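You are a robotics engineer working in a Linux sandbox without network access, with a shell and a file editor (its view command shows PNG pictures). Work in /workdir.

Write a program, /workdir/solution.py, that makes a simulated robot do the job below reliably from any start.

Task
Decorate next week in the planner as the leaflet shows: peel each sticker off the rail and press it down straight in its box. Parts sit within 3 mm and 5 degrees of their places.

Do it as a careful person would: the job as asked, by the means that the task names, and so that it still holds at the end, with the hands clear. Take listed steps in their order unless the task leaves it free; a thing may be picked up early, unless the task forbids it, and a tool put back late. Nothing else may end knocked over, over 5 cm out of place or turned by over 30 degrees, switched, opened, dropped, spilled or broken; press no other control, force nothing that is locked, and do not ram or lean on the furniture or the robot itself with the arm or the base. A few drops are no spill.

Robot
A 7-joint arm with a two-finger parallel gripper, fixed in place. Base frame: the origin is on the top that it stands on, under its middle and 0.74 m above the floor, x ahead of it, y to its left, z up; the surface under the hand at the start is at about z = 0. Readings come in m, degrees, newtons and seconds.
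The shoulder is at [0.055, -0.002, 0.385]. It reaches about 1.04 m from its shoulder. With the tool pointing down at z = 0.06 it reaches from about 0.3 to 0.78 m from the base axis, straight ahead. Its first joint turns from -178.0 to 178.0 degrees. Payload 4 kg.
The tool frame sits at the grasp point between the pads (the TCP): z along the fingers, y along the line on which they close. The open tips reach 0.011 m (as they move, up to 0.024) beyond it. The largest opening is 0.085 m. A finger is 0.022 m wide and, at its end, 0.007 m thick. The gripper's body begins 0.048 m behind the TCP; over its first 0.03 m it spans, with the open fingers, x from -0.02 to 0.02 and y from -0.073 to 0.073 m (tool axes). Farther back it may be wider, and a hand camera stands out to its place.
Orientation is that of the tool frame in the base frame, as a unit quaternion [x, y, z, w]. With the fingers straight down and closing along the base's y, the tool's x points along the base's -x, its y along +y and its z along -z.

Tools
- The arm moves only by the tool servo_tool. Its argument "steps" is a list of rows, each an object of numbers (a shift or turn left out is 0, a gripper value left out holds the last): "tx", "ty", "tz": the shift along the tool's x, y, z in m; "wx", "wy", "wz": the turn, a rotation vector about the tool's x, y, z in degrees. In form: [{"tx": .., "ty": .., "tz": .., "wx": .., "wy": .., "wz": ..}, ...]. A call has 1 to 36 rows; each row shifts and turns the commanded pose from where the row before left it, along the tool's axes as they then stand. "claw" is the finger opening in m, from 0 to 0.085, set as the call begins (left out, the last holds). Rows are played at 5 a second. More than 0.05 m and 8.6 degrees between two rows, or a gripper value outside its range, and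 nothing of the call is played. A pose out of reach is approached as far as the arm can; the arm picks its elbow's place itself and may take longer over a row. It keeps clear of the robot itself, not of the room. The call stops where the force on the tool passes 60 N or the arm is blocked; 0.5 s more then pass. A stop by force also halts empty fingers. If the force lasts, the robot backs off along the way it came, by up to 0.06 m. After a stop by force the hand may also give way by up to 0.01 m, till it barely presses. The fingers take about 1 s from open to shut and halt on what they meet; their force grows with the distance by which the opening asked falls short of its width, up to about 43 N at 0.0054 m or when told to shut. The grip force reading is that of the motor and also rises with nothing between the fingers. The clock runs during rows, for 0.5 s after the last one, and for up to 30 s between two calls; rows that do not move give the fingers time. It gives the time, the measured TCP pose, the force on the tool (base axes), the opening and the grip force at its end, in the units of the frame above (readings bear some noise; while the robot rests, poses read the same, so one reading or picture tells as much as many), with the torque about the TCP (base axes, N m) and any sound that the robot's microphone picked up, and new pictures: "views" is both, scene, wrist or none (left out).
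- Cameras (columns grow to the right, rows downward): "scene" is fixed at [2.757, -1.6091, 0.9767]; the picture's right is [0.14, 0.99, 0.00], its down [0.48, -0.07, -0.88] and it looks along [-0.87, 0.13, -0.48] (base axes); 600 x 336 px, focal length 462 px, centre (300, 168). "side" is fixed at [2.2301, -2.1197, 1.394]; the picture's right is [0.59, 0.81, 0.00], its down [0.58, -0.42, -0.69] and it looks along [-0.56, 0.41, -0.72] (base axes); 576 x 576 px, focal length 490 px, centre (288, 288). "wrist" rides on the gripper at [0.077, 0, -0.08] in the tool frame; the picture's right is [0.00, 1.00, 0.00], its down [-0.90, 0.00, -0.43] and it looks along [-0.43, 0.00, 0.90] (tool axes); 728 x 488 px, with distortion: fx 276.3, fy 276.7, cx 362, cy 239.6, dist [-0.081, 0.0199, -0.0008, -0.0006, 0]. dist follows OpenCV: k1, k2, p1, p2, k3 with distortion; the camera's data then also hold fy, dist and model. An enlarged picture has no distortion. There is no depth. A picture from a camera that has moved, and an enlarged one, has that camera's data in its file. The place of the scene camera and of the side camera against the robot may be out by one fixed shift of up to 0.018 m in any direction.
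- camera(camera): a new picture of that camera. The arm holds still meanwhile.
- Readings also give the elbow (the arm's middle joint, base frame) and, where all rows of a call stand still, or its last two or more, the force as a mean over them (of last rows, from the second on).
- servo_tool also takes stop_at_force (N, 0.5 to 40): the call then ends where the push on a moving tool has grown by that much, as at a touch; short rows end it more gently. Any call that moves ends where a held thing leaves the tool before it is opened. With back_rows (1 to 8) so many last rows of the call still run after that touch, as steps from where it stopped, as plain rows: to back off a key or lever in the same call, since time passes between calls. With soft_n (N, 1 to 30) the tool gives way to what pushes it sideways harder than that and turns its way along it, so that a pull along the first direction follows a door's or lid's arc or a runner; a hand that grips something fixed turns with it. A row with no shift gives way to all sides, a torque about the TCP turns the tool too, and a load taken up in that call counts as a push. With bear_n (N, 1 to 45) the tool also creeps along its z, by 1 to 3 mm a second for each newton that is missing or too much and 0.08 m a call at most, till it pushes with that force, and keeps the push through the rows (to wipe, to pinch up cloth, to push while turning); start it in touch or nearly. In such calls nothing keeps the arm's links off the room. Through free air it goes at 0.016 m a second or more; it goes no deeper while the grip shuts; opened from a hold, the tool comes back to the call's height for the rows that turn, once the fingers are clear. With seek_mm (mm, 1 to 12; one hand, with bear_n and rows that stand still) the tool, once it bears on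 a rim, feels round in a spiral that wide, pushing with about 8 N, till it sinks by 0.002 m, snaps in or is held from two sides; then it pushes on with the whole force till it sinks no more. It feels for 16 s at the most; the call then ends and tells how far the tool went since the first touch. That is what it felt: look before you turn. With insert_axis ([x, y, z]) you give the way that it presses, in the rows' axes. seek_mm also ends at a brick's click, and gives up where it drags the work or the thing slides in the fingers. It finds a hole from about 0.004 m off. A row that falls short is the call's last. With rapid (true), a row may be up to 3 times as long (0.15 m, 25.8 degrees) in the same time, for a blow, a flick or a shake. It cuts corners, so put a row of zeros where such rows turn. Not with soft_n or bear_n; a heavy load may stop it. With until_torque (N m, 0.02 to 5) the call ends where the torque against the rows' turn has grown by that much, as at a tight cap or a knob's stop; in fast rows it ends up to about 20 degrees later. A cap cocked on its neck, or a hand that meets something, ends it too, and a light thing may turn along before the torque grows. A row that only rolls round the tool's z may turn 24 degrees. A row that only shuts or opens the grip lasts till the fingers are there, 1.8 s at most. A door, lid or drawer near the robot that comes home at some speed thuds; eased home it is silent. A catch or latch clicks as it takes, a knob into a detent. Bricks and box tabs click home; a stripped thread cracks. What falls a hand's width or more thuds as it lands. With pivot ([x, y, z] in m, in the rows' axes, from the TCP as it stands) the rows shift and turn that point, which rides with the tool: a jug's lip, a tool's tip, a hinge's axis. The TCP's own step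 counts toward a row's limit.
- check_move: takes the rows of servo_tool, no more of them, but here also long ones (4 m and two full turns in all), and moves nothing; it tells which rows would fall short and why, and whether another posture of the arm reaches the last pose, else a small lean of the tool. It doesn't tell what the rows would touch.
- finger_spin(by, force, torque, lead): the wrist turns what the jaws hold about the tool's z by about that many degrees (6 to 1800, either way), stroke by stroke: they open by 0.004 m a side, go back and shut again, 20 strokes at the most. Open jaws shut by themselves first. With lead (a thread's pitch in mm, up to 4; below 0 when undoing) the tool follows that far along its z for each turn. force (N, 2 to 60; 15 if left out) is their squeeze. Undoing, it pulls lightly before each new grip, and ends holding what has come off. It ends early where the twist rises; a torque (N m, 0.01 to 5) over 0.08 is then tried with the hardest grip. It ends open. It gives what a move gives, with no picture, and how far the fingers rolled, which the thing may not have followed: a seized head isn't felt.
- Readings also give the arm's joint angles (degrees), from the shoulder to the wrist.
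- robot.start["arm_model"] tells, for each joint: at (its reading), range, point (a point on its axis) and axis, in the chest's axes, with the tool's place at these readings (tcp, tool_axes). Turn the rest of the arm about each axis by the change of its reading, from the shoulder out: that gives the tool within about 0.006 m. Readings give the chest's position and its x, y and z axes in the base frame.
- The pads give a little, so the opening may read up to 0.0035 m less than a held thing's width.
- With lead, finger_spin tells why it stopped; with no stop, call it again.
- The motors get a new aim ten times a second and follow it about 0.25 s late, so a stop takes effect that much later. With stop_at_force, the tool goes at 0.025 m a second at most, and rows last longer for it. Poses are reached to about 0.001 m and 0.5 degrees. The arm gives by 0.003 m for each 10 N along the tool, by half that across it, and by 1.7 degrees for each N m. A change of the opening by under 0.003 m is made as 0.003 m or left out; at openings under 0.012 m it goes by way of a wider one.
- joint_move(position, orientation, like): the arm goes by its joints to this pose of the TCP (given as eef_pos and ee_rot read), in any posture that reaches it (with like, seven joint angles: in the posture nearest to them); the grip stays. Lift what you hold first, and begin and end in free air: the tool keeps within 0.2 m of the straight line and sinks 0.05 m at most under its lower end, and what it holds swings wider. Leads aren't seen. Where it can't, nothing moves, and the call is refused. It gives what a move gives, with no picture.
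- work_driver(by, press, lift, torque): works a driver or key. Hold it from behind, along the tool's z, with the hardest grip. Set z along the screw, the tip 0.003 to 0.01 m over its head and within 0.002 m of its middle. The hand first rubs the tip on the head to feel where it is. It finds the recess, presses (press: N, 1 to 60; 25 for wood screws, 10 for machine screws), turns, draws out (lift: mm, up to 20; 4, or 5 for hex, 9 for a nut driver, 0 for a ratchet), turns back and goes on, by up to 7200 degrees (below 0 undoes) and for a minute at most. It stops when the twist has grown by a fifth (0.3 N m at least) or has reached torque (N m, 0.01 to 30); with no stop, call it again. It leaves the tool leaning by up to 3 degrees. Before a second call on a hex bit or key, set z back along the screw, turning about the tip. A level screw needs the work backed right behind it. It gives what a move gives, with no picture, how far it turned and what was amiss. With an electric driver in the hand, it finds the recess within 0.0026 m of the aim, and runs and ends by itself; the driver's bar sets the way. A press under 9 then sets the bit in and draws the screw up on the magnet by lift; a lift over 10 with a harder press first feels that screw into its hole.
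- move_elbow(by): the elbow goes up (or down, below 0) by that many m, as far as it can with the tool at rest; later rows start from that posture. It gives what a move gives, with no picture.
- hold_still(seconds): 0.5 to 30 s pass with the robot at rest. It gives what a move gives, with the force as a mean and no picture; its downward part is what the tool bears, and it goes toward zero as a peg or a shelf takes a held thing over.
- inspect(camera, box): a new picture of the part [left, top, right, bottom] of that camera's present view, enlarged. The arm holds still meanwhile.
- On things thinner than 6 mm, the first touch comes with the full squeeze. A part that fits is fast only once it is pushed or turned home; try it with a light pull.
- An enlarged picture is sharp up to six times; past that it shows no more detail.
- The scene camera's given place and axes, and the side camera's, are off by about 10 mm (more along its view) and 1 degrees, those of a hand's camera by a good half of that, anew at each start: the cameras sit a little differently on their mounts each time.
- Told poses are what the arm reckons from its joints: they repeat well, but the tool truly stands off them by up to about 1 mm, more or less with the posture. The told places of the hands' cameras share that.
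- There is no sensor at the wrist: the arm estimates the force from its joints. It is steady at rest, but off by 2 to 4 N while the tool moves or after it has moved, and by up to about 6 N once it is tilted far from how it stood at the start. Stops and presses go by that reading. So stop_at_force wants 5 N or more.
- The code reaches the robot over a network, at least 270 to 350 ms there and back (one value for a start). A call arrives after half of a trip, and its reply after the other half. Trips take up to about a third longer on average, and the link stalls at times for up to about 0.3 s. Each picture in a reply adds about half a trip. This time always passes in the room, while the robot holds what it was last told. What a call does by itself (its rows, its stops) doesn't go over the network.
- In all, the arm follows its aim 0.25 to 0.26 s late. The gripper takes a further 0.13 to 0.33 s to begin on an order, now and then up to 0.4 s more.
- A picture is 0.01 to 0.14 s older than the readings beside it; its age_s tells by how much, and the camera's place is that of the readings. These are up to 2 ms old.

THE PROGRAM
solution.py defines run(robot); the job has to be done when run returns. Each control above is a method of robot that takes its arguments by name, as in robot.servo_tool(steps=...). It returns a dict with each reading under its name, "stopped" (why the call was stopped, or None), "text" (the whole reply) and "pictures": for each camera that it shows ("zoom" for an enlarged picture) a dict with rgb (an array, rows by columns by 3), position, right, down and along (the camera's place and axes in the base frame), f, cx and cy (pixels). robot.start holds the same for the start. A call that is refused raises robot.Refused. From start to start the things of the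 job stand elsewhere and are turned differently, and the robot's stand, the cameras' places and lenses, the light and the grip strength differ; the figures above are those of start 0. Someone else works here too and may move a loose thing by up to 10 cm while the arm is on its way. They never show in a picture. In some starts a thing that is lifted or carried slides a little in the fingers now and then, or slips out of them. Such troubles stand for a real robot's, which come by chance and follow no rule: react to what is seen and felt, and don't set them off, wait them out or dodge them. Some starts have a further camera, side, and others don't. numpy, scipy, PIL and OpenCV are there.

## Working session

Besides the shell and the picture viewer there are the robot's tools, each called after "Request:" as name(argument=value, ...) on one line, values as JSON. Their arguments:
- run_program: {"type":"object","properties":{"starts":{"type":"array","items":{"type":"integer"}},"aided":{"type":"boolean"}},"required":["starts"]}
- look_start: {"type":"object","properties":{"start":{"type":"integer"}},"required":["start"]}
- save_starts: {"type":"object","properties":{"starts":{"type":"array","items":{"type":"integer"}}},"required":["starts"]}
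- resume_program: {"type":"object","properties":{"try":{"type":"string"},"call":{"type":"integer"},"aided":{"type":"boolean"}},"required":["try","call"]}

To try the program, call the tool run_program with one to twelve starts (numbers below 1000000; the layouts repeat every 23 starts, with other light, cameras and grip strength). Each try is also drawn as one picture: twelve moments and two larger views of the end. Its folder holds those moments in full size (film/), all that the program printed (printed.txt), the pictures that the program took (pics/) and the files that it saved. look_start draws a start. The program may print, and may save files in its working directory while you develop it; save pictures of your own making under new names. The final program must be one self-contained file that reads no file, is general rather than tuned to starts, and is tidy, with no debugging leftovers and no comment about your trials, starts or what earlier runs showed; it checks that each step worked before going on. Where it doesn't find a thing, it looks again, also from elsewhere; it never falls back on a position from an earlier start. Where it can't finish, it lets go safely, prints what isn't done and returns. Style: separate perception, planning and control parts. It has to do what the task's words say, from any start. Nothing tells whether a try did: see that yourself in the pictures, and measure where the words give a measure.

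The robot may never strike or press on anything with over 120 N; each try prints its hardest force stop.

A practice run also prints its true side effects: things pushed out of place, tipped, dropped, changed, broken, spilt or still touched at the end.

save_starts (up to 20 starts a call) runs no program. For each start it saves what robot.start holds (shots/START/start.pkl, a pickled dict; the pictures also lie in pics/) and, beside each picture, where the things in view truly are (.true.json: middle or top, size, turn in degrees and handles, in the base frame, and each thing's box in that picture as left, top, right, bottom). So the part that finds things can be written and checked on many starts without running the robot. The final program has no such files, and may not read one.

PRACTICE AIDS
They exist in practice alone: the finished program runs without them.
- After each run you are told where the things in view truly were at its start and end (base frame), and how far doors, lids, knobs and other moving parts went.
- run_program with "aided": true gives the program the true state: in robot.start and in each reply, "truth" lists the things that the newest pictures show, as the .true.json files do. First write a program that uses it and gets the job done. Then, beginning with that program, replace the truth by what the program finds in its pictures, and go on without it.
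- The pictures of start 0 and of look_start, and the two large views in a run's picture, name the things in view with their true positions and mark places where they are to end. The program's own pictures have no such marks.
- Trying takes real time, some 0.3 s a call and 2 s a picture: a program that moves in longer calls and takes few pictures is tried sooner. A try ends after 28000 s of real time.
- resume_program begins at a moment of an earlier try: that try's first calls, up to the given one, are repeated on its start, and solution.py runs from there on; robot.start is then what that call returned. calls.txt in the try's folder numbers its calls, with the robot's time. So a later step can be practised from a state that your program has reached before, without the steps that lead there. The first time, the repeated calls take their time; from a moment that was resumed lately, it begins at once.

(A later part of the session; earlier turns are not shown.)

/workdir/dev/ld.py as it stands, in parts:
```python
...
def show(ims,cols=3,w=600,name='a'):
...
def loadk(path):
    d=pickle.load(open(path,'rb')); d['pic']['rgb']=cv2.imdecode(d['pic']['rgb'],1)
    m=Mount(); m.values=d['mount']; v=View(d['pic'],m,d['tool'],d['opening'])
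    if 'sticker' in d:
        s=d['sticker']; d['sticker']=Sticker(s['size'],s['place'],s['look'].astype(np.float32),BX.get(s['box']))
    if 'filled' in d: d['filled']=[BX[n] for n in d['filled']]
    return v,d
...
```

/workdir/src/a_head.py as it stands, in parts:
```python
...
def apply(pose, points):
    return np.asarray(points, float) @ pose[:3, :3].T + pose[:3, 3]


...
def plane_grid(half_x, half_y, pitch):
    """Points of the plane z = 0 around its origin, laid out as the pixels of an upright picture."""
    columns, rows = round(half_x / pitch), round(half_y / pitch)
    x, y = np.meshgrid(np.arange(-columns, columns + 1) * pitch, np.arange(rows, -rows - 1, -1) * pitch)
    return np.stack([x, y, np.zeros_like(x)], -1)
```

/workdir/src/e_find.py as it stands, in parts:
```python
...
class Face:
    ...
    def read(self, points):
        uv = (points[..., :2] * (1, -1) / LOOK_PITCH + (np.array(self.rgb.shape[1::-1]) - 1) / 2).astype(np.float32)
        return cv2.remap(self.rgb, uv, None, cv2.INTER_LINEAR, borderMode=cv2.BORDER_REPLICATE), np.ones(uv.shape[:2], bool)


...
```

```bash
cd /workdir; python3 dev/sm.py 050 | cut -c1-900
```

```text
## 050_start1152 survey calls [25 [] [563 1172s] end real 5114
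   blue 0/-18-55/68 S0.2,-3.2,-0.4 S0,-1.5,1.2 o0,-1.5,1.2 o0,-1.5,1.2 s15 L-0.5,-1.7,0.8 L-0.5,-1.7,0.8
   yellow 0/-25-35/68 S0.3,-1.7,-0.4 S-0.5,-1.2,0.4 o-0.5,-1.2,0.4 o-0.5,-1.2,0.4 s4AJAR S-0.5,-0.8,0.4 o-0.5,-0.8,0.4 o-0.5,-0.8,0.4 L-1,-0.7,-0.4 L-1,-0.8,0.4
   green 0/0+35/68 S-1.4,-1.6,0 S-0.8,-0.7,-0.4 o-0.5,-0.8,-0.4 o-0.3,-1,0.4 s1 L-0.2,-1,0 L-0.2,-1,0
   black 0/0+35/68 S-1.2,-1,0.4 S0.3,-1.5,0.8 o0.5,-1.2,0.8 o0.5,-1.2,-0.4 s0 L0.2,-1.7,-0.4 L0.2,-1.7,-0.4
   teal 0/-8-35/68 S0,-0.7,-0.4 o0.3,-0.7,0.4 o0.2,-0.5,0.4 s-2 L0.3,2,-0.8 L0.3,2.2,-0.8
   red 0/0+35/68 S-1.3,-1.2,-0.4 S-0.3,-1.2,1.2 o-0.3,-1.2,1.2 o-0.3,-1.2,1.2 s19 L-0.2,-1.2,0.4 L-0.2,-1.2,0.8
   pink 0/15+35/68 S0,-1.5,0.4 S-0.5,1,-0.4 o-0.2,0.7,-0.4 o-0.2,1,-0.4 s3AJAR S0.2,-3.2,-0.4 <it does not stay in its box> 0/15+35/68 S0,-0.7,-0.4 o0,-0.7,0.4 o0,-0.5,-0.4 s0 L-0.2,-1,0.4 L-0.2,-1,0.4
   brown 0/15+35/68 S-0.2,1.2,-0.4 o-0.2,1.2,-0.4 o0.8,4,1.2?0.79 <it has left the fingers> L0.7,4,0.4 L0.7,4,0.4
   purple 90/8+35/86 S0.7,-0.3,0.8 o2,-0.4,0 S3.8,-0.4,-0.4 S2,0.3,0.4 <it does not stay in its box> 90/8+35/86 S5.2,-0.3,-0.4 S1,0.7,0.8 <the page is not felt where i> 90/8+35/86 S4.2,-0.8,-0.4 S1.3,0.5,0.4 <the page is not felt where i> 90/8+35/86 S4.2,-1.1,-0.8 S2.3,0.7,0.4 S2.7,-0.6,-1.2 S0,0.7,1.2 o-1.7,0.8,0.8 o-1.7,0.8,0.8 L-1.5,1,0.8 L-1.5,1,0.8
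   orange -90/-44-35/72 S-3,1,0.4 S-0.7,0.3,-0.4 o-0.7,0.3,-0.4 o-0.7,0.3,-0.4 s24 L-1,0.3,-0.4 L-1,0.3,-0.4
## 050_start1191 survey calls [25 [] [442 936s] end real 5426
   blue 0/-18-55/68 S0.6,-3.8,0.4 S0.2,-1.7,-0.4 S0.5,-1,0 o0,0,-0.4 o0,0,-0.4 L-0.2,0,0.4 L0,0,0
   green 0/0+35/68 S-1.8,0.9,-0.4 S-0.3,0,0.4 o-0.3,-1.5,0.4 o0,-1.5,1.2 s23 L-0.2,-1.5,0.4 L-0.2,-1.5,0.4
   black 0/0+35/68 S-1.5,1.3,0.4 S0,-0.5,0.4 o0.2,-0.5,0.4 o0.5,-0.5,0.8 s22 L0,-1,-0.4 L0,-1,-0.4
   teal 0/-8-35/68 S1.7,1.5,0.4 S1,0.5,0.4 o0.7,0.5,-0.4 o0.8,0.5,-0.4 s18 L0.5,0,-0.8 L0.5,0,-0.8
   pink 0/8+35/68 S0.5,1.2,-0.4 o0.5,1.5,-0.4 o0.5,1.5,-0.8 s19 L0.8,1,-0.4 L1.3,1.2,-0.4
   brown 0/15+45/68 <it is not where it was on th>
   purple 90/8+35/86 S0.3,0.5,-0.4 o0.3,0.5,-0.4 o0.3,0.5,-0.4 s-2 L0.5,1,0 L0.5,1,0
   orange -90/-44-35/72 S-0.5,0,-0.4 o-0.5,-0.5,0.4 o-0.5,-0.2,0.4 s19 L-0.8,-0.2,0 L-0.8,-0.2,0
## 050_start1206 survey calls [32 [] [506 1058s] end real 7811
   blue 0/30+35/68 S-0.2,-1.8,0 S0.7,-1,0.8 o1.3,-1.5,0.4 o1.3,-1.7,0.8a243 s0 L1.2,-1.2,0 L1.2,-1.2,0
   yellow 0/0+35/68 S-1.2,-2,0.4 S-0.5,0.5,0.4 o-0.5,0.5,0.8 o-0.8,0.5,0.4 s9AJAR S-0.2,-3,0.4 <it does not stay in its box> 0/0+35/68 S-2,-1.5,0.4 S-0.3,-1.2,-0.4 o-0.5,-1,-0.4 o-0.5,-1,0.4 s0 L-0.3,-0.7,-0.4 L-0.3,-0.7,-0.4
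   black 0/8+35/68 S-0.7,-0.5,0.8 S0.8,-1.5,1.6 o1,-1,1.6 s17 L0.5,-1.2,0.8 L0.5,-1.2,0.4
   red 0/30+35/68 S1,-0.2,0.8 o1,-0.2,0.8 o0.5,0,-0.8a280 s3AJAR S0.7,-3.3,0.8 S0.3,-1,0.4 o1.3,-1.5,0.4 o1.5,-1.5,0.8a252 L1.5,-1.5,0.4 L1.5,-1.5,0.4
   pink 0/38+35/68 S1.3,-2.5,-0.4 S2,-0.5,0.4 S0,-0.7,0.4 o-0.5,-0.7,-0.8 o-0.2,-0.5,0a169?0.78 L-0.8,-0.7,-0.4 L-0.8,-0.7,-0.4
   brown 0/50+35/68 S-0.2,-1.5,0a208 S0,-1,0a193 o0,-0.7,0.4 o0,0,0a34?-1.00 s16 L-0.2,-0.7,0.4 L-0.2,-0.7,0.4
   purple -90/-14-26/56 S0.7,-0.8,1.2 o2.2,0.2,-0.4 S-2.7,-1.3,1.2 S-1.2,0.3,-0.8 o-1.2,0.3,-0.8 o-1.2,0.5,-1.2 L-1.5,0.3,-0.4 L-1.5,0.3,-0.4
   orange -90/-8-35/64 S-1.5,1.3,-0.4 S0.5,-0.2,0.8 o0.2,-0.2,0.4 o0.5,-0.5,1.2 s19 L0.2,0,0.8 L0.2,0,0.8
## 050_start1239 survey calls [32 [] [531 1126s] end real 6434
   blue 0/30+35/68 S-0.8,-0.7,-0.4 o-0.5,-0.8,0.4 o-0.5,-1,0.8a248 s3AJAR S0.2,-0.2,-0.8 o0.2,0.5,-1.2 o0,0.5,-2a239 s-2 L0.5,0,-0.8 L0.7,-0.3,-0.8
   yellow 0/0+35/68 S-1.2,-1,0.4 S0.2,0.2,0.4 o0.5,0.2,0.4 o0.3,0.5,-0.4 s0 L0.7,0.5,-0.4 L0.7,0.5,-0.4
   red 0/30+35/68 S0.5,0,-0.4 o1,0,0.4 o1,0,0.4a271 s7AJAR S0.2,2.5,0.8 S0.5,-2,-1.2 <it does not stay in its box> <STOP row 14: the held thing > 0/30+35/68 S2.4,1.3,-0.4 S1.7,0.4,-1.6 S-0.3,-1,1.6 o-0.8,0.7,2.4 o-0.8,0.5,2.4 L-0.8,0.5,2 L-0.8,0.5,2
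   purple -90/-14-26/56 S0.7,-0.5,1.2 o1,-0.2,0.8 o1,-0.2,0.8 s17 L1,0,0.4 L1,0,0.4
   orange -90/-8-35/64 S2.2,1,0.4 S2.7,-0.2,-1.2 S-2,-0.5,0.4 <the arm does not reach a pos> -90/-8-35/64 <the arm does not reach a pos> -90/-8-35/64 <the arm does not reach a pos> -90/-8-35/64 <the arm does not reach a pos> <the sticker for MON-TUE stri>
## 050_start1250 survey calls [24 [] [565 1204s] end real 7530
   blue 0/-60-35/68 S-1.2,-0.6,0a296 o-1,-0.8,0.4 o-1,-0.8,0a84 s9AJAR S-1.3,-1,-0.4a299 o-0.7,-1.8,0.4 o-0.8,-2.3,0a69?0.78 trk-0.2,-5,-0.8 S-0.5,-3.2,-0.8 <it does not stay in its box> 0/-60-35/68 S-2.6,-4.1,-0.4 S-0.3,-1.5,-0.4a245 o0.3,-1,-0.4 o0.5,-1,0a91 s20 L0.5,-1,-0.4 L0.5,-1,-0.4
   yellow 0/-50-35/68 S-0.5,-1.5,0.4 S-1,-0.5,0.4 o-1.5,0.2,0.4 o-1.8,0.2,0a119 s9AJAR S0,-2.7,-0.4 <it does not stay in its box> 0/-50-35/68 S-3.5,-1.8,0.4 S-1.2,-1,0.4 o-1.5,-0.6,0 o-1.5,-0.5,0a140 s9AJAR S-1,-0.8,0.4 o-1.5,-0.2,0.4 o-1.8,0,0a151 L-1.7,-0.2,-0.4 L-1.7,-0.2,-0.4
   green 0/-38-35/68 S-1.2,0,0 o-1.8,1.5,-0.8 S-1,-0.7,1.2 o-1,-0.7,1.2 o-1,-0.5,1.2 s-2 L-1,-0.8,0.8 L-1.2,-0.8,0.8
   black 0/-15-35/68 S0,0,-0.4 o-0.5,-0.5,-0.8 o-0.5,-0.8,-0.8 s4AJAR S0.3,0.5,0.4 o0.3,0.5,0.4 o0,0.2,-0.8a288 s21 L0.2,0,0.4 L0.2,0,0.4
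   teal 0/-30-35/68 S-0.4,2,0.4 S-0.7,0,0.4 o-1.2,0.2,0.4 o-1.5,0,-0.4a299 s17 L-1.5,-0.2,-0.4 L-3,-1.2,-0.4
   pink 0/0-35/68 S0.3,0.3,-0.4 o0.2,0.5,-0.4 o0.5,0.5,0.4 s11AJAR S-0.3,-1.7,-0.4 S0.5,-1,-0.4 o0.5,-0.7,-0.4 o0.5,-0.5,-0.4 L0.5,-0.7,-0.4 L0.5,-0.7,-0.4
   purple 90/8+35/64 S2,0.3,-0.8 S0,0.7,0.8 o-0.2,0.5,0.4 o-0.5,0.5,0.4 s18 L-0.3,0.7,0.4 L-0.5,0.7,0.4
   orange 90/8+35/56 S-1,0.5,-0.4 o-1,0.5,-0.4 o-1.2,0.5,-0.4 s11AJAR S4.2,0.5,-0.4 S1.2,0.5,0.4 o0.8,0.7,1.2 o1,1,1.6 L1,0.7,1.2 L1,0.7,1.2
## 050_start1279 survey calls [26 [] [440 899s] end real 4327
   yellow 0/-50-35/68 S-1.7,-0.6,-0.4 S0.5,-1.3,0.8 o0.5,-1.3,0.8 o0.3,-1.2,0.4a233 s-2 L0.3,-1.2,0.4 L0.3,-1.2,0.4
   green 0/-25-35/68 S0.2,-1.2,0 o0.2,-0.7,-0.4 o0.2,-0.7,-0.4 s4AJAR S0,1.5,-0.4 o0,1.5,0 o0,1.7,0.4 s17 L0,1.5,0 L-0.2,1.5,0
   teal 0/-25-35/68 S-1,-0.3,0.4 o-1.7,-0.2,-0.4 o-2,-0.5,-0.8 S-0.8,1.5,0.4 o-0.8,1.2,0.4 o-0.8,1.5,0.4 s-2 L-1,1,0.4 L-1,1,0.4
   purple 90/8+35/64 S0.8,-0.7,-0.8 o1.5,-0.3,-0.4 o1.5,-0.3,-0.4 s-2 L1.2,0,-0.4 L1.2,0,-0.4
   orange 90/14+26/56 S-0.7,0,1.2 o-0.7,-0.3,0.4 o-0.7,-0.3,0.4 s17 L-0.7,-0.8,0.4 L-0.7,-0.8,0.4
## 050_start1303 survey calls [24 [] [482 986s] end real 5274
   blue 0/-60-35/68 S-0.8,-2.5,0a250 S-0.2,-0.5,0a219 o-0.5,0,-0.8a247 o0,0,0a16?-1.00 s7AJAR trk-0.2,-4.2,-0.6 S-0.5,-2.2,-0.4a237 <it does not stay in its box> 0/-60-35/68 S-1.2,-2,0.4a231 S0,-1,0a220 o-0.3,-1.2,-0.8a298 o0,0,0a23?-1.00 s-1 L0,-1.2,-0.8 L0,-1.2,-0.8
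   green 0/-30-35/68 S-0.5,0.2,-0.8 o-2.7,-1.1,-0.8 S-1.2,0.2,0 o-1.5,0,0.4 o-1.5,0,0.4a244 s10AJAR S0,0,0.4 o0,0,0.8 o0,0,0.8 L0,-0.2,0.4 L0,-0.2,0.4
   black 0/-15-35/68 S0,-1,-0.8 o0,-1,-0.4 o-0.3,-1.2,-0.8 s7AJAR S1,1,0.8 o0.2,1.5,-0.4 o0.2,1.5,0.4 s19 L0.2,1,0.4 L0.2,1,0.4
   red 0/-8-35/68 S0.2,-0.2,-0.4 o0.3,0,-0.4 o0.5,-0.3,0.4 s-1 L0.7,4.3,-1.6 L0.7,4.3,-1.6
   purple 90/8+35/64 S-1.5,0.3,0 o-1.5,0.3,0 o-1.5,0,-0.4 s15 L-1.2,0.2,0.4 L-1.5,0,0.4
   orange 90/8+35/64 S1.5,0,0.4 S-0.5,0.2,0.4 o-0.2,-0.2,-0.8 o-0.7,0,-0.8 s18 L-0.5,-0.2,-0.8 L-0.5,0,-0.8
## 050_start1324 survey calls [25 [] [512 1099s] end real 5217
   blue 0/38+35/68 S0,-2.2,0.4 S0.3,-0.7,-0.8 o0.3,-0.7,-0.8 o0.5,-1,0a113 s7AJAR S-0.7,-2,-0.8 <it does not stay in its box> 0/38+35/68 S3.2,-2,-0.4 S0,-1,-0.4 o0,0,-0.4 o0.2,0,0a176 s18 L0.2,-0.2,0.4 L0.2,-0.2,0
   green 0/15+35/68 S0,-0.2,0.4 o0,-0.2,0.4 o0.2,-0.2,0.8 s9AJAR S0.3,-2,-0.4 S0.2,-1,0 o0.2,-1,0 o0.5,-1,0.4 L0.5,-1.2,0 L0.5,-1.2,0
   red 0/38+35/68 S0.6,-2.2,-0.4 S1.5,-0.8,0.4 o1.5,-0.8,0 o1.2,-0.8,0a160 s19 L1.5,-0.8,0 L1.5,-0.8,0
   pink 0/45+35/68 S1,-1.7,0.4?0.76 S0.3,-0.3,-0.4?0.76 o0.3,-0.3,-0.4?0.77 o0.5,0,0a107?0.71 s-2 L0,-0.5,-0.4 L0,-0.5,0
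   brown 0/60+35/68 S0.8,-2,0a110 S0,-1,0a87 o0,-1,0a162 o0,0,0a11?-1.00 s-2 L-0.2,-1.2,0.4 L-0.2,-1.2,0.4
   purple -90/-14-26/50 S-1,-0.3,-0.4 o-1,-0.3,-0.8 o-1,-0.3,-0.4 s15 L-1,-0.8,0.4 L-1,-0.8,0.4
   orange -90/-8-35/64 S-1.3,-0.7,1.2 o0.2,0,-1.2 o1.2,-0.2,2.8 s13 <STOP joint_move the held thi> <STOP joint_move the held thi> <STOP joint_move the held thi> LNone <it is not seen in its box> <STOP row 5: the held thing l> LNone <it is not seen in its box> LNone <it is not seen in its box>
```

```bash
cd /workdir/runs; echo 1152; sed -n '/===== teal/,/===== red/p;/===== brown/,/===== orange/p' 050_start1152/log.txt | cut -c1-170; echo 1239; sed -n '/===== orange/,$p' 050_start1239/log.txt | cut -c1-150 | head -42
```

```text
1152
[204 418s] ===== teal real 1074
[204 418s] plan 0/-8 side -1 tilts 35/68 [  40.   62.    0.   82.  -58.   70. -132.]
[207 421s] on rail (0.0 0.5 0.0 | -0.0)
[212 435s] still True 0.96 1449
[214 439s] still True 0.94 1220
[217 447s] peeled gap 0.0004
[222 454s] seat0 0.95 (-0.0 -0.7 0.0 | -0.4) a602  pg (0.7 -0.2 -0.1 | 0.0) 0.95 lag -0.1 
[225 458s] seat5 0.95 (0.3 -0.7 0.0 | 0.4) a616  pg (-0.1 -0.0 -0.2 | 0.0) 0.93 lag 2.9 
[227 460s] seat13 0.95 (0.2 -0.5 0.0 | 0.4) a454  pg (0.1 -0.1 -0.3 | -0.0) 0.86 lag 0.7 
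[227 460s] slope -2 
[232 474s] lies 0.97 (0.3 2.0 0.0 | -0.8) a1803  pg (-0.4 -0.3 0.2 | -0.0) 0.96 lag -0.3 
[242 497s] lies 0.97 (0.3 2.2 0.0 | -0.8) a1803  pg (-0.2 -0.0 -0.1 | -0.0) 0.98 lag 0.5 
[242 497s] presses -0.2/3.3/9 -0.6/7.1/18 -1.1/6.6/15 -1.1/6.6/19 -0.8/6.9/18 -1.2/6.5/15 -0.9/6.8/16 -1.1/6.6/15
[242 497s] ===== red real 1656
[352 714s] ===== brown real 2491
[352 714s] plan 0/15 side 1 tilts 35/68 [ 42.  81.   0.  34. -63.  63.  24.]
[355 718s] on rail (0.7 -0.7 0.0 | 1.5)
[360 728s] still True 0.79 1241
[362 731s] still True 0.74 1150
[365 739s] peeled gap 0.0004
[370 748s] seat0 0.83 (-0.2 1.2 0.0 | -0.4) a486  pg (-0.0 -0.1 0.3 | -0.0) 0.97 lag 1.2 
[373 752s] seat4 0.84 (-0.2 1.2 0.0 | -0.4) a526  pg (-0.1 -0.1 0.2 | 0.0) 0.97 lag 3.7 
[375 754s] seat13 0.79 (0.8 4.0 0.0 | 1.2) a341  pg (-0.1 -0.0 0.1 | 0.0) 0.97 lag 0.9 
[377 759s] TROUBLE it has left the fingers
[382 774s] lies 0.85 (0.7 4.0 0.0 | 0.4) a1803  pg (-0.1 -0.3 -0.1 | -0.0) 0.96 lag 0.2 
[392 798s] lies 0.85 (0.7 4.0 0.0 | 0.4) a1803  pg (0.2 0.1 -0.1 | -0.0) 0.99 lag 0.1 
[392 798s] presses 1.1/4.6/10 -0.8/6.9/18 -0.8/6.9/17 -0.9/6.8/16 -0.8/6.9/16 -1.0/6.7/16 -1.0/6.7/17 -1.0/6.7/16
[392 798s] ===== purple real 2694
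[392 798s] plan 90/8 side 1 tilts 35/86 [ 61.  68.   0.  65. -21.  99.  77.]
[395 808s] on rail (1.2 0.0 0.0 | -0.0)
[400 818s] still True 0.96 2173
[402 821s] still True 0.93 2173
[405 830s] peeled gap 0.0004
[410 840s] seat0 0.98 (0.7 -0.3 0.0 | 0.8) a905  pg (0.6 0.1 -0.1 | 0.0) 0.99 lag -0.5 
[413 844s] seat5 0.98 (2.0 -0.4 0.0 | 0.0) a905  pg (-0.2 -0.1 -0.4 | -0.1) 0.98 lag 3.0 
[417 852s] track (3.8 0.4 -0.1 | 0.4) 0.90
[419 857s] seat0 0.95 (3.8 -0.4 0.0 | -0.4) a905  pg (-0.2 0.0 -0.3 | 0.1) 0.98 lag -1.2 
[423 867s] seat0 0.95 (2.0 0.3 0.0 | 0.4) a905  pg (-0.2 0.3 -0.1 | 0.0) 0.98 lag -0.3 
[426 877s] TROUBLE it does not stay in its box
[431 889s] guess 0.80 (337.3 407.5 20.0 | 48.0)
[431 889s]  planner (338.3 402.7 21.3 | 45.2) 86
[431 889s] spot (338.3 402.7 21.3 | 45.2) true None
[431 889s] rail at (-2.2 2.0 0.0 | -0.4) 0.90
[433 894s]  planner (338.9 402.8 20.9 | 45.2) 69
[433 894s] plan 90/8 side 1 tilts 35/86 [39. 54.  0. 64. -8. 68. 99.]
[439 905s] seat0 0.97 (5.2 -0.3 0.0 | -0.4) a905  pg (-0.0 -0.2 -0.2 | 0.0) 0.97 lag -0.1 
[443 915s] seat0 0.97 (1.0 0.7 0.0 | 0.8) a905  pg (0.3 0.3 -0.2 | 0.0) 0.98 lag 1.0 
[447 921s] TROUBLE the page is not felt where it should be
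[452 933s] guess 0.80 (337.3 407.5 20.0 | 48.0)
[452 933s]  planner (339.3 403.5 21.4 | 45.4) 85
[452 933s] spot (339.3 403.5 21.4 | 45.4) true None
[452 933s] rail at (-3.2 2.0 0.0 | -0.4) 0.91
[454 938s]  planner (339.9 403.4 20.9 | 45.4) 92
[454 938s] plan 90/8 side 1 tilts 35/86 [ 39.  54.   0.  63.  -8.  68. 100.]
[460 949s] seat0 0.97 (4.2 -0.8 0.0 | -0.4) a905  pg (0.6 -0.0 -0.2 | 0.0) 0.98 lag -0.4 
[464 959s] seat0 0.97 (1.3 0.5 0.0 | 0.4) a905  pg (0.2 -0.0 -0.2 | 0.0) 0.99 lag -0.4 
[468 965s] TROUBLE the page is not felt where it should be
[473 977s] guess 0.80 (338.1 407.8 20.0 | 48.0)
[473 977s]  planner (339.6 403.2 21.2 | 45.4) 85
[473 977s] spot (339.6 403.2 21.2 | 45.4) true None
[473 977s] rail at (-3.1 2.1 0.0 | -0.4) 0.90
[475 981s]  planner (340.1 403.3 21.0 | 45.4) 97
[475 981s] plan 90/8 side 1 tilts 35/86 [ 39.  54.   0.  63.  -8.  68. 100.]
[481 993s] seat0 0.97 (4.2 -1.1 0.0 | -0.8) a905  pg (0.3 0.0 -0.3 | 0.0) 0.98 lag 0.0 
[485 1002s] seat0 0.97 (2.3 0.7 0.0 | 0.4) a905  pg (0.1 0.0 -0.1 | 0.1) 0.99 lag -0.2 
[489 1012s] seat0 0.97 (2.7 -0.6 0.0 | -1.2) a905  pg (-0.1 0.2 -0.1 | 0.0) 0.98 lag 1.0 
[493 1022s] seat0 0.97 (0.0 0.7 0.0 | 1.2) a905  pg (0.1 0.1 -0.3 | 0.0) 0.99 lag -0.4 
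[499 1030s] seat5 0.98 (-1.7 0.8 0.0 | 0.8) a905  pg (-0.3 -0.6 -0.2 | -0.1) 0.96 lag 4.1 
[501 1033s] seat13 0.97 (-1.7 0.8 0.0 | 0.8) a904  pg (-0.2 0.1 -0.0 | 0.0) 0.99 lag 0.3 
[506 1043s] lies 0.98 (-1.5 1.0 0.0 | 0.8) a2469  pg (0.2 0.2 -0.1 | 0.0) 0.95 lag 0.4 
[516 1069s] lies 0.98 (-1.5 1.0 0.0 | 0.8) a2469  pg (0.5 -0.0 -0.1 | 0.0) 0.97 lag -0.3 
[516 1069s] presses -0.5/3.0/4 -7.3/2.2/4 -0.8/6.9/12 -1.1/6.6/12 -1.1/6.6/12 -0.9/6.8/13 -0.8/6.9/12 -0.9/6.8/12 -1.0/6.7/11
[516 1069s] ===== orange real 3464
1239
[433 891s] ===== orange real 5806
[433 891s] plan -90/-8 side -1 tilts 35/64 [-39.  55.   0. 109.  59. -46.  67.]
[436 900s] on rail (0.7 0.5 0.0 | 0.3)
[440 910s] still True 0.97 2173
[442 913s] still True 0.96 2173
[445 922s] peeled gap 0.0004
[450 933s] seat0 0.95 (2.2 1.0 0.0 | 0.4) a905  pg (-0.0 -0.3 -0.0 | -0.0) 0.96 lag 1.5 
[454 942s] seat0 0.92 (2.7 -0.2 0.0 | -1.2) a905  pg (0.1 -0.0 0.1 | -0.0) 0.97 lag 2.1 
[458 951s] seat0 0.96 (-2.0 -0.5 0.0 | 0.4) a905  pg (-0.1 0.0 -0.0 | 0.0) 0.98 lag 2.5 
[462 962s] TROUBLE the arm does not reach a pose
[467 976s] REFUSED joint_move it found no way there; nothing moved
[468 976s] REFUSED joint_move it found no way there; nothing moved
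[473 987s] guess 0.82 (521.2 -349.8 20.0 | 0.0)
[473 987s]  planner (520.1 -353.5 20.6 | -0.3) 80
[473 987s] spot (520.1 -353.5 20.6 | -0.3) true None
[473 987s] rail at (-0.9 1.0 0.0 | 0.2) 0.89
[475 992s]  planner (519.9 -353.3 20.4 | -0.4) 87
[475 992s] plan -90/-8 side -1 tilts 35/64 [-66.  49.   0.  83. 144. -51.   1.]
[477 996s] REFUSED joint_move it found no way there; nothing moved
[485 1016s] TROUBLE the arm does not reach a pose
[490 1029s] REFUSED joint_move it found no way there; nothing moved
[494 1038s] guess 0.82 (520.2 -349.2 20.0 | 0.0)
[494 1038s]  planner (519.2 -353.1 20.2 | -0.5) 79
[494 1038s] spot (519.2 -353.1 20.2 | -0.5) true None
[494 1038s] rail at (-0.9 1.0 0.0 | 0.4) 0.89
[496 1042s]  planner (519.2 -353.2 20.5 | -0.5) 85
[496 1042s] plan -90/-8 side -1 tilts 35/64 [-66.  49.   0.  83. 144. -51.   2.]
[498 1047s] REFUSED joint_move it found no way there; nothing moved
[506 1065s] TROUBLE the arm does not reach a pose
[511 1078s] REFUSED joint_move it found no way there; nothing moved
[515 1087s] guess 0.82 (520.0 -349.2 20.0 | 0.0)
[515 1087s]  planner (518.8 -353.2 20.6 | -0.5) 79
[515 1087s] spot (518.8 -353.2 20.6 | -0.5) true None
[515 1087s] rail at (0.1 1.0 0.0 | 0.4) 0.89
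[517 1092s]  planner (519.3 -353.3 20.6 | -0.5) 87
[517 1092s] plan -90/-8 side -1 tilts 35/64 [-66.  49.   0.  83. 144. -51.   1.]
[519 1096s] REFUSED joint_move it found no way there; nothing moved
[527 1114s] TROUBLE the arm does not reach a pose
[529 1122s] TROUBLE the sticker for MON-TUE strip stays in the fingers
[531 1126s] end real 6434
```

```bash
cd /workdir/runs; echo 1250; sed -n '/===== teal/,/===== red/p' 050_start1250/log.txt | cut -c1-170; echo 1303; sed -n '/===== red/,/===== pink/p' 050_start1303/log.txt | cut -c1-170;  echo 1324; sed -n '/===== orange/,$p' 050_start1324/log.txt | cut -c1-150 | head -24
```

```text
1250
[302 625s] ===== teal real 2030
[302 625s] plan 0/-30 side -1 tilts 35/68 [ 61.  67.   0.  76.  52.  81. -75.]
[305 631s] on rail (0.5 0.5 0.0 | 0.3)
[310 640s] still True 0.95 437
[312 644s] still True 0.93 756
[315 652s] peeled gap 0.0003
[320 662s] seat0 0.97 (-0.4 2.0 0.0 | 0.4) a480  pg (0.4 0.1 0.0 | 0.0) 0.95 lag -0.8 
[324 670s] seat0 0.95 (-0.7 -0.0 0.0 | 0.4) a524  pg (0.0 -0.4 0.2 | -0.0) 0.93 lag 0.1 
[327 674s] seat5 0.95 (-1.2 0.2 0.0 | 0.4) a556  pg (-0.2 0.6 -0.1 | -0.0) 0.90 lag 4.6 
[329 676s] seat13 0.94 (-1.5 0.0 0.0 | -0.4) a299  pg (0.4 -0.3 0.4 | 0.0) 0.89 lag 1.7 
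[329 676s] slope 17 
[334 687s] lies 0.93 (-1.5 -0.2 0.0 | -0.4) a1803  pg (0.1 -0.5 -0.2 | -0.1) 0.96 lag -0.1 
[344 713s] lies 0.93 (-3.0 -1.2 0.0 | -0.4) a1803  pg (-0.1 0.1 -0.2 | 0.0) 0.98 lag 0.4 
[344 713s] presses 1.6/5.1/6 -0.1/7.6/10 -0.3/7.4/10 -0.2/7.5/10 -0.2/7.5/12 -0.3/7.4/12 -0.1/7.6/10 -0.3/7.4/10
[344 713s] ===== red real 2823
1303
[291 578s] ===== red real 1565
[291 578s] plan 0/-8 side -1 tilts 35/68 [ 58.  70.   0.  61.  33.  95. -65.]
[294 584s] on rail (1.1 1.3 0.0 | 0.0)
[297 590s] still True 0.97 1405
[299 593s] still True 0.97 1216
[302 602s] peeled gap 0.0003
[307 609s] seat0 0.96 (0.2 -0.2 0.0 | -0.4) a547  pg (0.3 0.2 -0.1 | 0.0) 0.96 lag -0.1 
[310 613s] seat5 0.97 (0.3 -0.0 0.0 | -0.4) a562  pg (-0.2 0.4 0.1 | 0.0) 0.95 lag 3.2 
[312 616s] seat13 0.96 (0.5 -0.3 0.0 | 0.4) a411  pg (-0.0 -0.3 0.2 | 0.0) 0.94 lag 2.0 
[312 616s] slope -1 
[317 626s] lies 0.97 (0.7 4.3 0.0 | -1.6) a1803  pg (0.4 -0.3 -0.4 | -0.0) 0.94 lag 0.3 
[327 650s] lies 0.97 (0.7 4.3 0.0 | -1.6) a1803  pg (-0.3 -0.3 -0.2 | -0.1) 0.95 lag 0.3 
[327 650s] presses -0.6/2.9/2 -0.3/7.4/16 -0.2/7.5/15 -0.3/7.4/14 -0.2/7.5/17 -0.1/7.6/15 -0.2/7.5/15 -0.3/7.4/16
[327 650s] ===== pink real 1757
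1324
[461 992s] ===== orange real 4971
[461 992s] plan -90/-8 side -1 tilts 35/64 [-35.  57.   0. 100.  61. -41.  60.]
[464 998s] on rail (1.0 -0.5 0.0 | -0.0)
[468 1008s] still True 0.98 2173
[470 1011s] still True 0.96 2173
[473 1020s] peeled gap 0.0005
[478 1032s] seat0 0.94 (-1.3 -0.7 0.0 | 1.2) a905  pg (0.0 -0.1 0.1 | -0.0) 0.97 lag 0.0 
[481 1036s] seat5 0.91 (0.2 0.0 0.0 | -1.2) a905  pg (0.2 -0.2 0.1 | 0.0) 0.96 lag 1.8 
[483 1039s] seat13 0.88 (1.2 -0.2 0.0 | 2.8) a905  pg (-0.1 0.1 0.0 | -0.0) 0.95 lag 0.0 
[483 1039s] slope 13 
[487 1050s] STOP joint_move the held thing left the tool; the commanded pose is now the measured one [0.6, -0.9, -3.4]
[488 1052s] STOP joint_move the held thing left the tool; the commanded pose is now the measured one [1.0, -2.7, -1.1]
[490 1054s] REFUSED joint_move it found no way there; nothing moved
[493 1061s] STOP joint_move the held thing left the tool; the commanded pose is now the measured one [1.8, -3.6, 1.1]
[495 1063s] lies 0.12 None a2469  pg (-0.1 0.7 -0.1 | 0.0) 0.49 lag 0.7 
[495 1063s] TROUBLE it is not seen in its box
[496 1066s] STOP servo_tool stopped in row 5: the held thing left the tool; the commanded pose is now the measured one [0.7, -1.0, -2.1]
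[499 1070s] guess 0.85 (569.8 -352.2 20.0 | 0.0)
[499 1070s]  planner (569.4 -355.5 21.1 | -0.0) 75
[499 1070s] spot (569.4 -355.5 21.1 | -0.0) true None
[499 1070s] rail at (-0.1 2.0 0.0 | -0.2) 0.90
[501 1075s]  planner (569.8 -356.1 21.0 | -0.1) 75
[503 1078s] lies 0.12 None a2469  pg (0.1 -0.2 -0.1 | 0.0) 0.51 lag -0.1 
[503 1078s] TROUBLE it is not seen in its box
```

```bash
cd /workdir/dev; cat > t85.py <<'EOF'
from ld import *
ims=[]
for a in sys.argv[1:]:
    run,n=a.split(':')
    p=glob.glob('/workdir/runs/%s/%03d_*.pkl'%(run,int(n)))[0]
    v,d=loadk(p); s=d['sticker']
    g=plane_grid(0.05,0.05,0.00025); rgb,sh=v.read(apply(d['page']@s.box.place,g)); ims.append(rgb)
show(ims,4,400)
EOF
python3 t85.py 050_start1152:225 050_start1152:227 050_start1152:373 050_start1152:375 050_start1303:310 050_start1303:312 050_start1250:329 050_start1250:334 050_start1324:478 050_start1324:481 050_start1324:483 050_start1239:458; cd ../runs; sed -n '478,496p' 050_start1324/mycalls.txt | cut -c1-170; sed -n '447,463p;478,486p' 050_start1239/mycalls.txt | cut -c1-150
```

```text
481 camera 0 sim 1035.8 at 5067.5 took 2.9 cpu 67.4 None None None 
482 servo_tool 3 sim 1038.7 at 5071.1 took 10.9 cpu 68.2 [0.4356, -0.4652, 0.0478] [1.2, -0.1, -3.0] 0.0127 
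483 camera 0 sim 1038.7 at 5082.0 took 3.3 cpu 68.2 None None None 
484 servo_tool 13 sim 1044.2 at 5086.7 took 23.4 cpu 69.6 [0.4029, -0.4654, 0.0534] [0.9, -0.1, -2.5] 0.0127 
485 servo_tool 2 sim 1045.7 at 5110.2 took 4.2 cpu 69.6 [0.4041, -0.4648, 0.1113] [-0.8, 0.2, -4.4] 0.0127 
486 servo_tool 3 sim 1047.5 at 5114.3 took 3.6 cpu 69.6 [0.4039, -0.4649, 0.1109] [-1.0, 0.1, -4.3] 0.0 
487 joint_move 0 sim 1050.2 at 5118.0 took 5.2 cpu 69.7 [0.4953, -0.5817, 0.1519] [0.6, -0.9, -3.4] 0.0 the held thing left the tool; the commanded pose i
488 joint_move 0 sim 1052.2 at 5123.2 took 3.4 cpu 69.7 [0.504, -0.6161, 0.1681] [1.0, -2.7, -1.1] 0.0 the held thing left the tool; the commanded pose i
489 joint_move 0 sim 1053.6 at 5126.6 took 2.7 cpu 69.7 [0.5029, -0.6224, 0.1716] [1.5, -2.4, -1.1] 0.0 
491 joint_move 0 sim 1056.1 at 5130.5 took 4.4 cpu 69.7 [0.4868, -0.6505, 0.1797] [2.5, -4.2, -0.8] 0.0 
492 joint_move 0 sim 1058.4 at 5135.0 took 4.2 cpu 69.7 [0.459, -0.6197, 0.1564] [-1.1, -3.0, 0.9] 0.0 
493 joint_move 0 sim 1061.1 at 5139.2 took 5.1 cpu 69.7 [0.4507, -0.5163, 0.1181] [1.8, -3.6, 1.1] 0.0 the held thing left the tool; the commanded pose i
494 joint_move 0 sim 1063.1 at 5144.2 took 3.7 cpu 69.7 [0.4662, -0.3933, 0.1099] [1.4, -2.9, -0.3] 0.0 
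495 camera 0 sim 1063.1 at 5148.0 took 1.8 cpu 69.7 None None None 
496 servo_tool 5 sim 1066.2 at 5150.5 took 3.7 cpu 70.5 [0.4659, -0.3935, 0.1929] [0.7, -1.0, -2.1] 0.0 stopped in row 5: the held thing left the tool; th
497 servo_tool 1 sim 1067.3 at 5154.2 took 1.8 cpu 70.5 [0.4662, -0.3932, 0.2005] [-1.2, 0.1, -0.9] 0.0 
498 joint_move 0 sim 1070.2 at 5156.1 took 5.0 cpu 70.5 [0.5701, -0.2022, 0.4208] [-0.7, -3.2, -1.0] 0.0 
499 camera 0 sim 1070.2 at 5161.1 took 1.9 cpu 70.5 None None None 
500 joint_move 0 sim 1074.7 at 5164.4 took 6.3 cpu 71.9 [0.5692, -0.2652, 0.2213] [0.6, -2.5, -0.6] 0.0 
447 camera 0 sim 925.7 at 5859.2 took 1.7 cpu 66.7 None None None 
448 servo_tool 4 sim 929.0 at 5861.3 took 6.9 cpu 67.1 [0.4172, -0.4629, 0.098] [0.5, -1.5, 0.3] 0.0004 
449 servo_tool 18 sim 933.4 at 5868.1 took 17.1 cpu 67.1 [0.3882, -0.4617, 0.0543] [0.1, -0.6, 1.8] 0.0004 
450 camera 0 sim 933.4 at 5885.2 took 3.5 cpu 67.1 None None None 
451 servo_tool 16 sim 938.8 at 5889.5 took 25.7 cpu 67.8 [0.3966, -0.4621, 0.0803] [-1.3, -2.2, -1.0] 0.0004 
452 camera 0 sim 938.8 at 5915.2 took 3.0 cpu 67.8 None None None 
453 servo_tool 10 sim 942.4 at 5918.5 took 17.3 cpu 68.1 [0.3863, -0.4634, 0.0549] [1.1, -1.6, 2.8] 0.0004 
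454 camera 0 sim 942.4 at 5935.7 took 4.1 cpu 68.2 None None None 
455 servo_tool 16 sim 947.7 at 5940.6 took 26.8 cpu 68.9 [0.3943, -0.4625, 0.0804] [-1.1, -3.4, 0.3] 0.0004 
456 camera 0 sim 947.7 at 5967.5 took 3.0 cpu 68.9 None None None 
457 servo_tool 10 sim 951.4 at 5970.8 took 13.7 cpu 69.3 [0.3834, -0.4635, 0.0553] [0.1, -1.1, 3.1] 0.0004 
458 camera 0 sim 951.4 at 5984.5 took 3.5 cpu 69.3 None None None 
459 servo_tool 16 sim 956.8 at 5988.7 took 22.1 cpu 70.0 [0.3919, -0.4627, 0.08] [-0.9, -2.0, -0.3] 0.0004 
460 camera 0 sim 956.8 at 6010.9 took 3.4 cpu 70.0 None None None 
461 servo_tool 10 sim 960.6 at 6014.6 took 16.4 cpu 70.4 [0.3848, -0.4627, 0.0556] [-0.4, -0.7, 5.3] 0.0004 
462 servo_tool 5 sim 962.5 at 6031.1 took 10.1 cpu 70.4 [0.3847, -0.4627, 0.0555] [-0.4, -0.8, 5.7] 0.0004 
463 servo_tool 31 sim 969.6 at 6041.2 took 22.1 cpu 70.4 [0.4137, -0.4627, 0.1791] [-0.5, -2.6, 1.0] 0.0004 
481 servo_tool 1 sim 1006.6 at 6137.2 took 4.0 cpu 72.3 [0.417, -0.4611, 0.1771] [-0.1, -2.4, 0.1] 0.0004 
482 camera 0 sim 1006.6 at 6141.2 took 2.0 cpu 72.3 None None None 
483 servo_tool 4 sim 1009.4 at 6143.6 took 4.3 cpu 72.7 [0.4144, -0.4613, 0.0976] [-1.3, -2.1, 1.1] 0.0004 
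484 servo_tool 18 sim 1013.9 at 6147.9 took 19.1 cpu 72.7 [0.3857, -0.4618, 0.0564] [-1.0, -1.0, 6.6] 0.0004 
485 servo_tool 5 sim 1015.7 at 6167.0 took 9.2 cpu 72.7 [0.3859, -0.4619, 0.056] [-0.5, -1.5, 6.0] 0.0004 
486 servo_tool 31 sim 1022.8 at 6176.2 took 19.3 cpu 72.7 [0.4141, -0.4619, 0.1779] [-0.1, -3.1, -0.6] 0.0004 
487 servo_tool 3 sim 1024.2 at 6195.5 took 2.3 cpu 72.7 [0.4141, -0.4619, 0.1777] [-0.1, -3.1, -0.6] 0.0004 
488 servo_tool 2 sim 1025.4 at 6197.8 took 1.9 cpu 72.7 [0.4141, -0.462, 0.2009] [-0.4, -3.0, -1.0] 0.0004 
489 joint_move 0 sim 1029.3 at 6199.8 took 6.9 cpu 72.8 [0.6206, -0.5714, 0.4013] [0.6, -2.9, -0.5] 0.0004 
```

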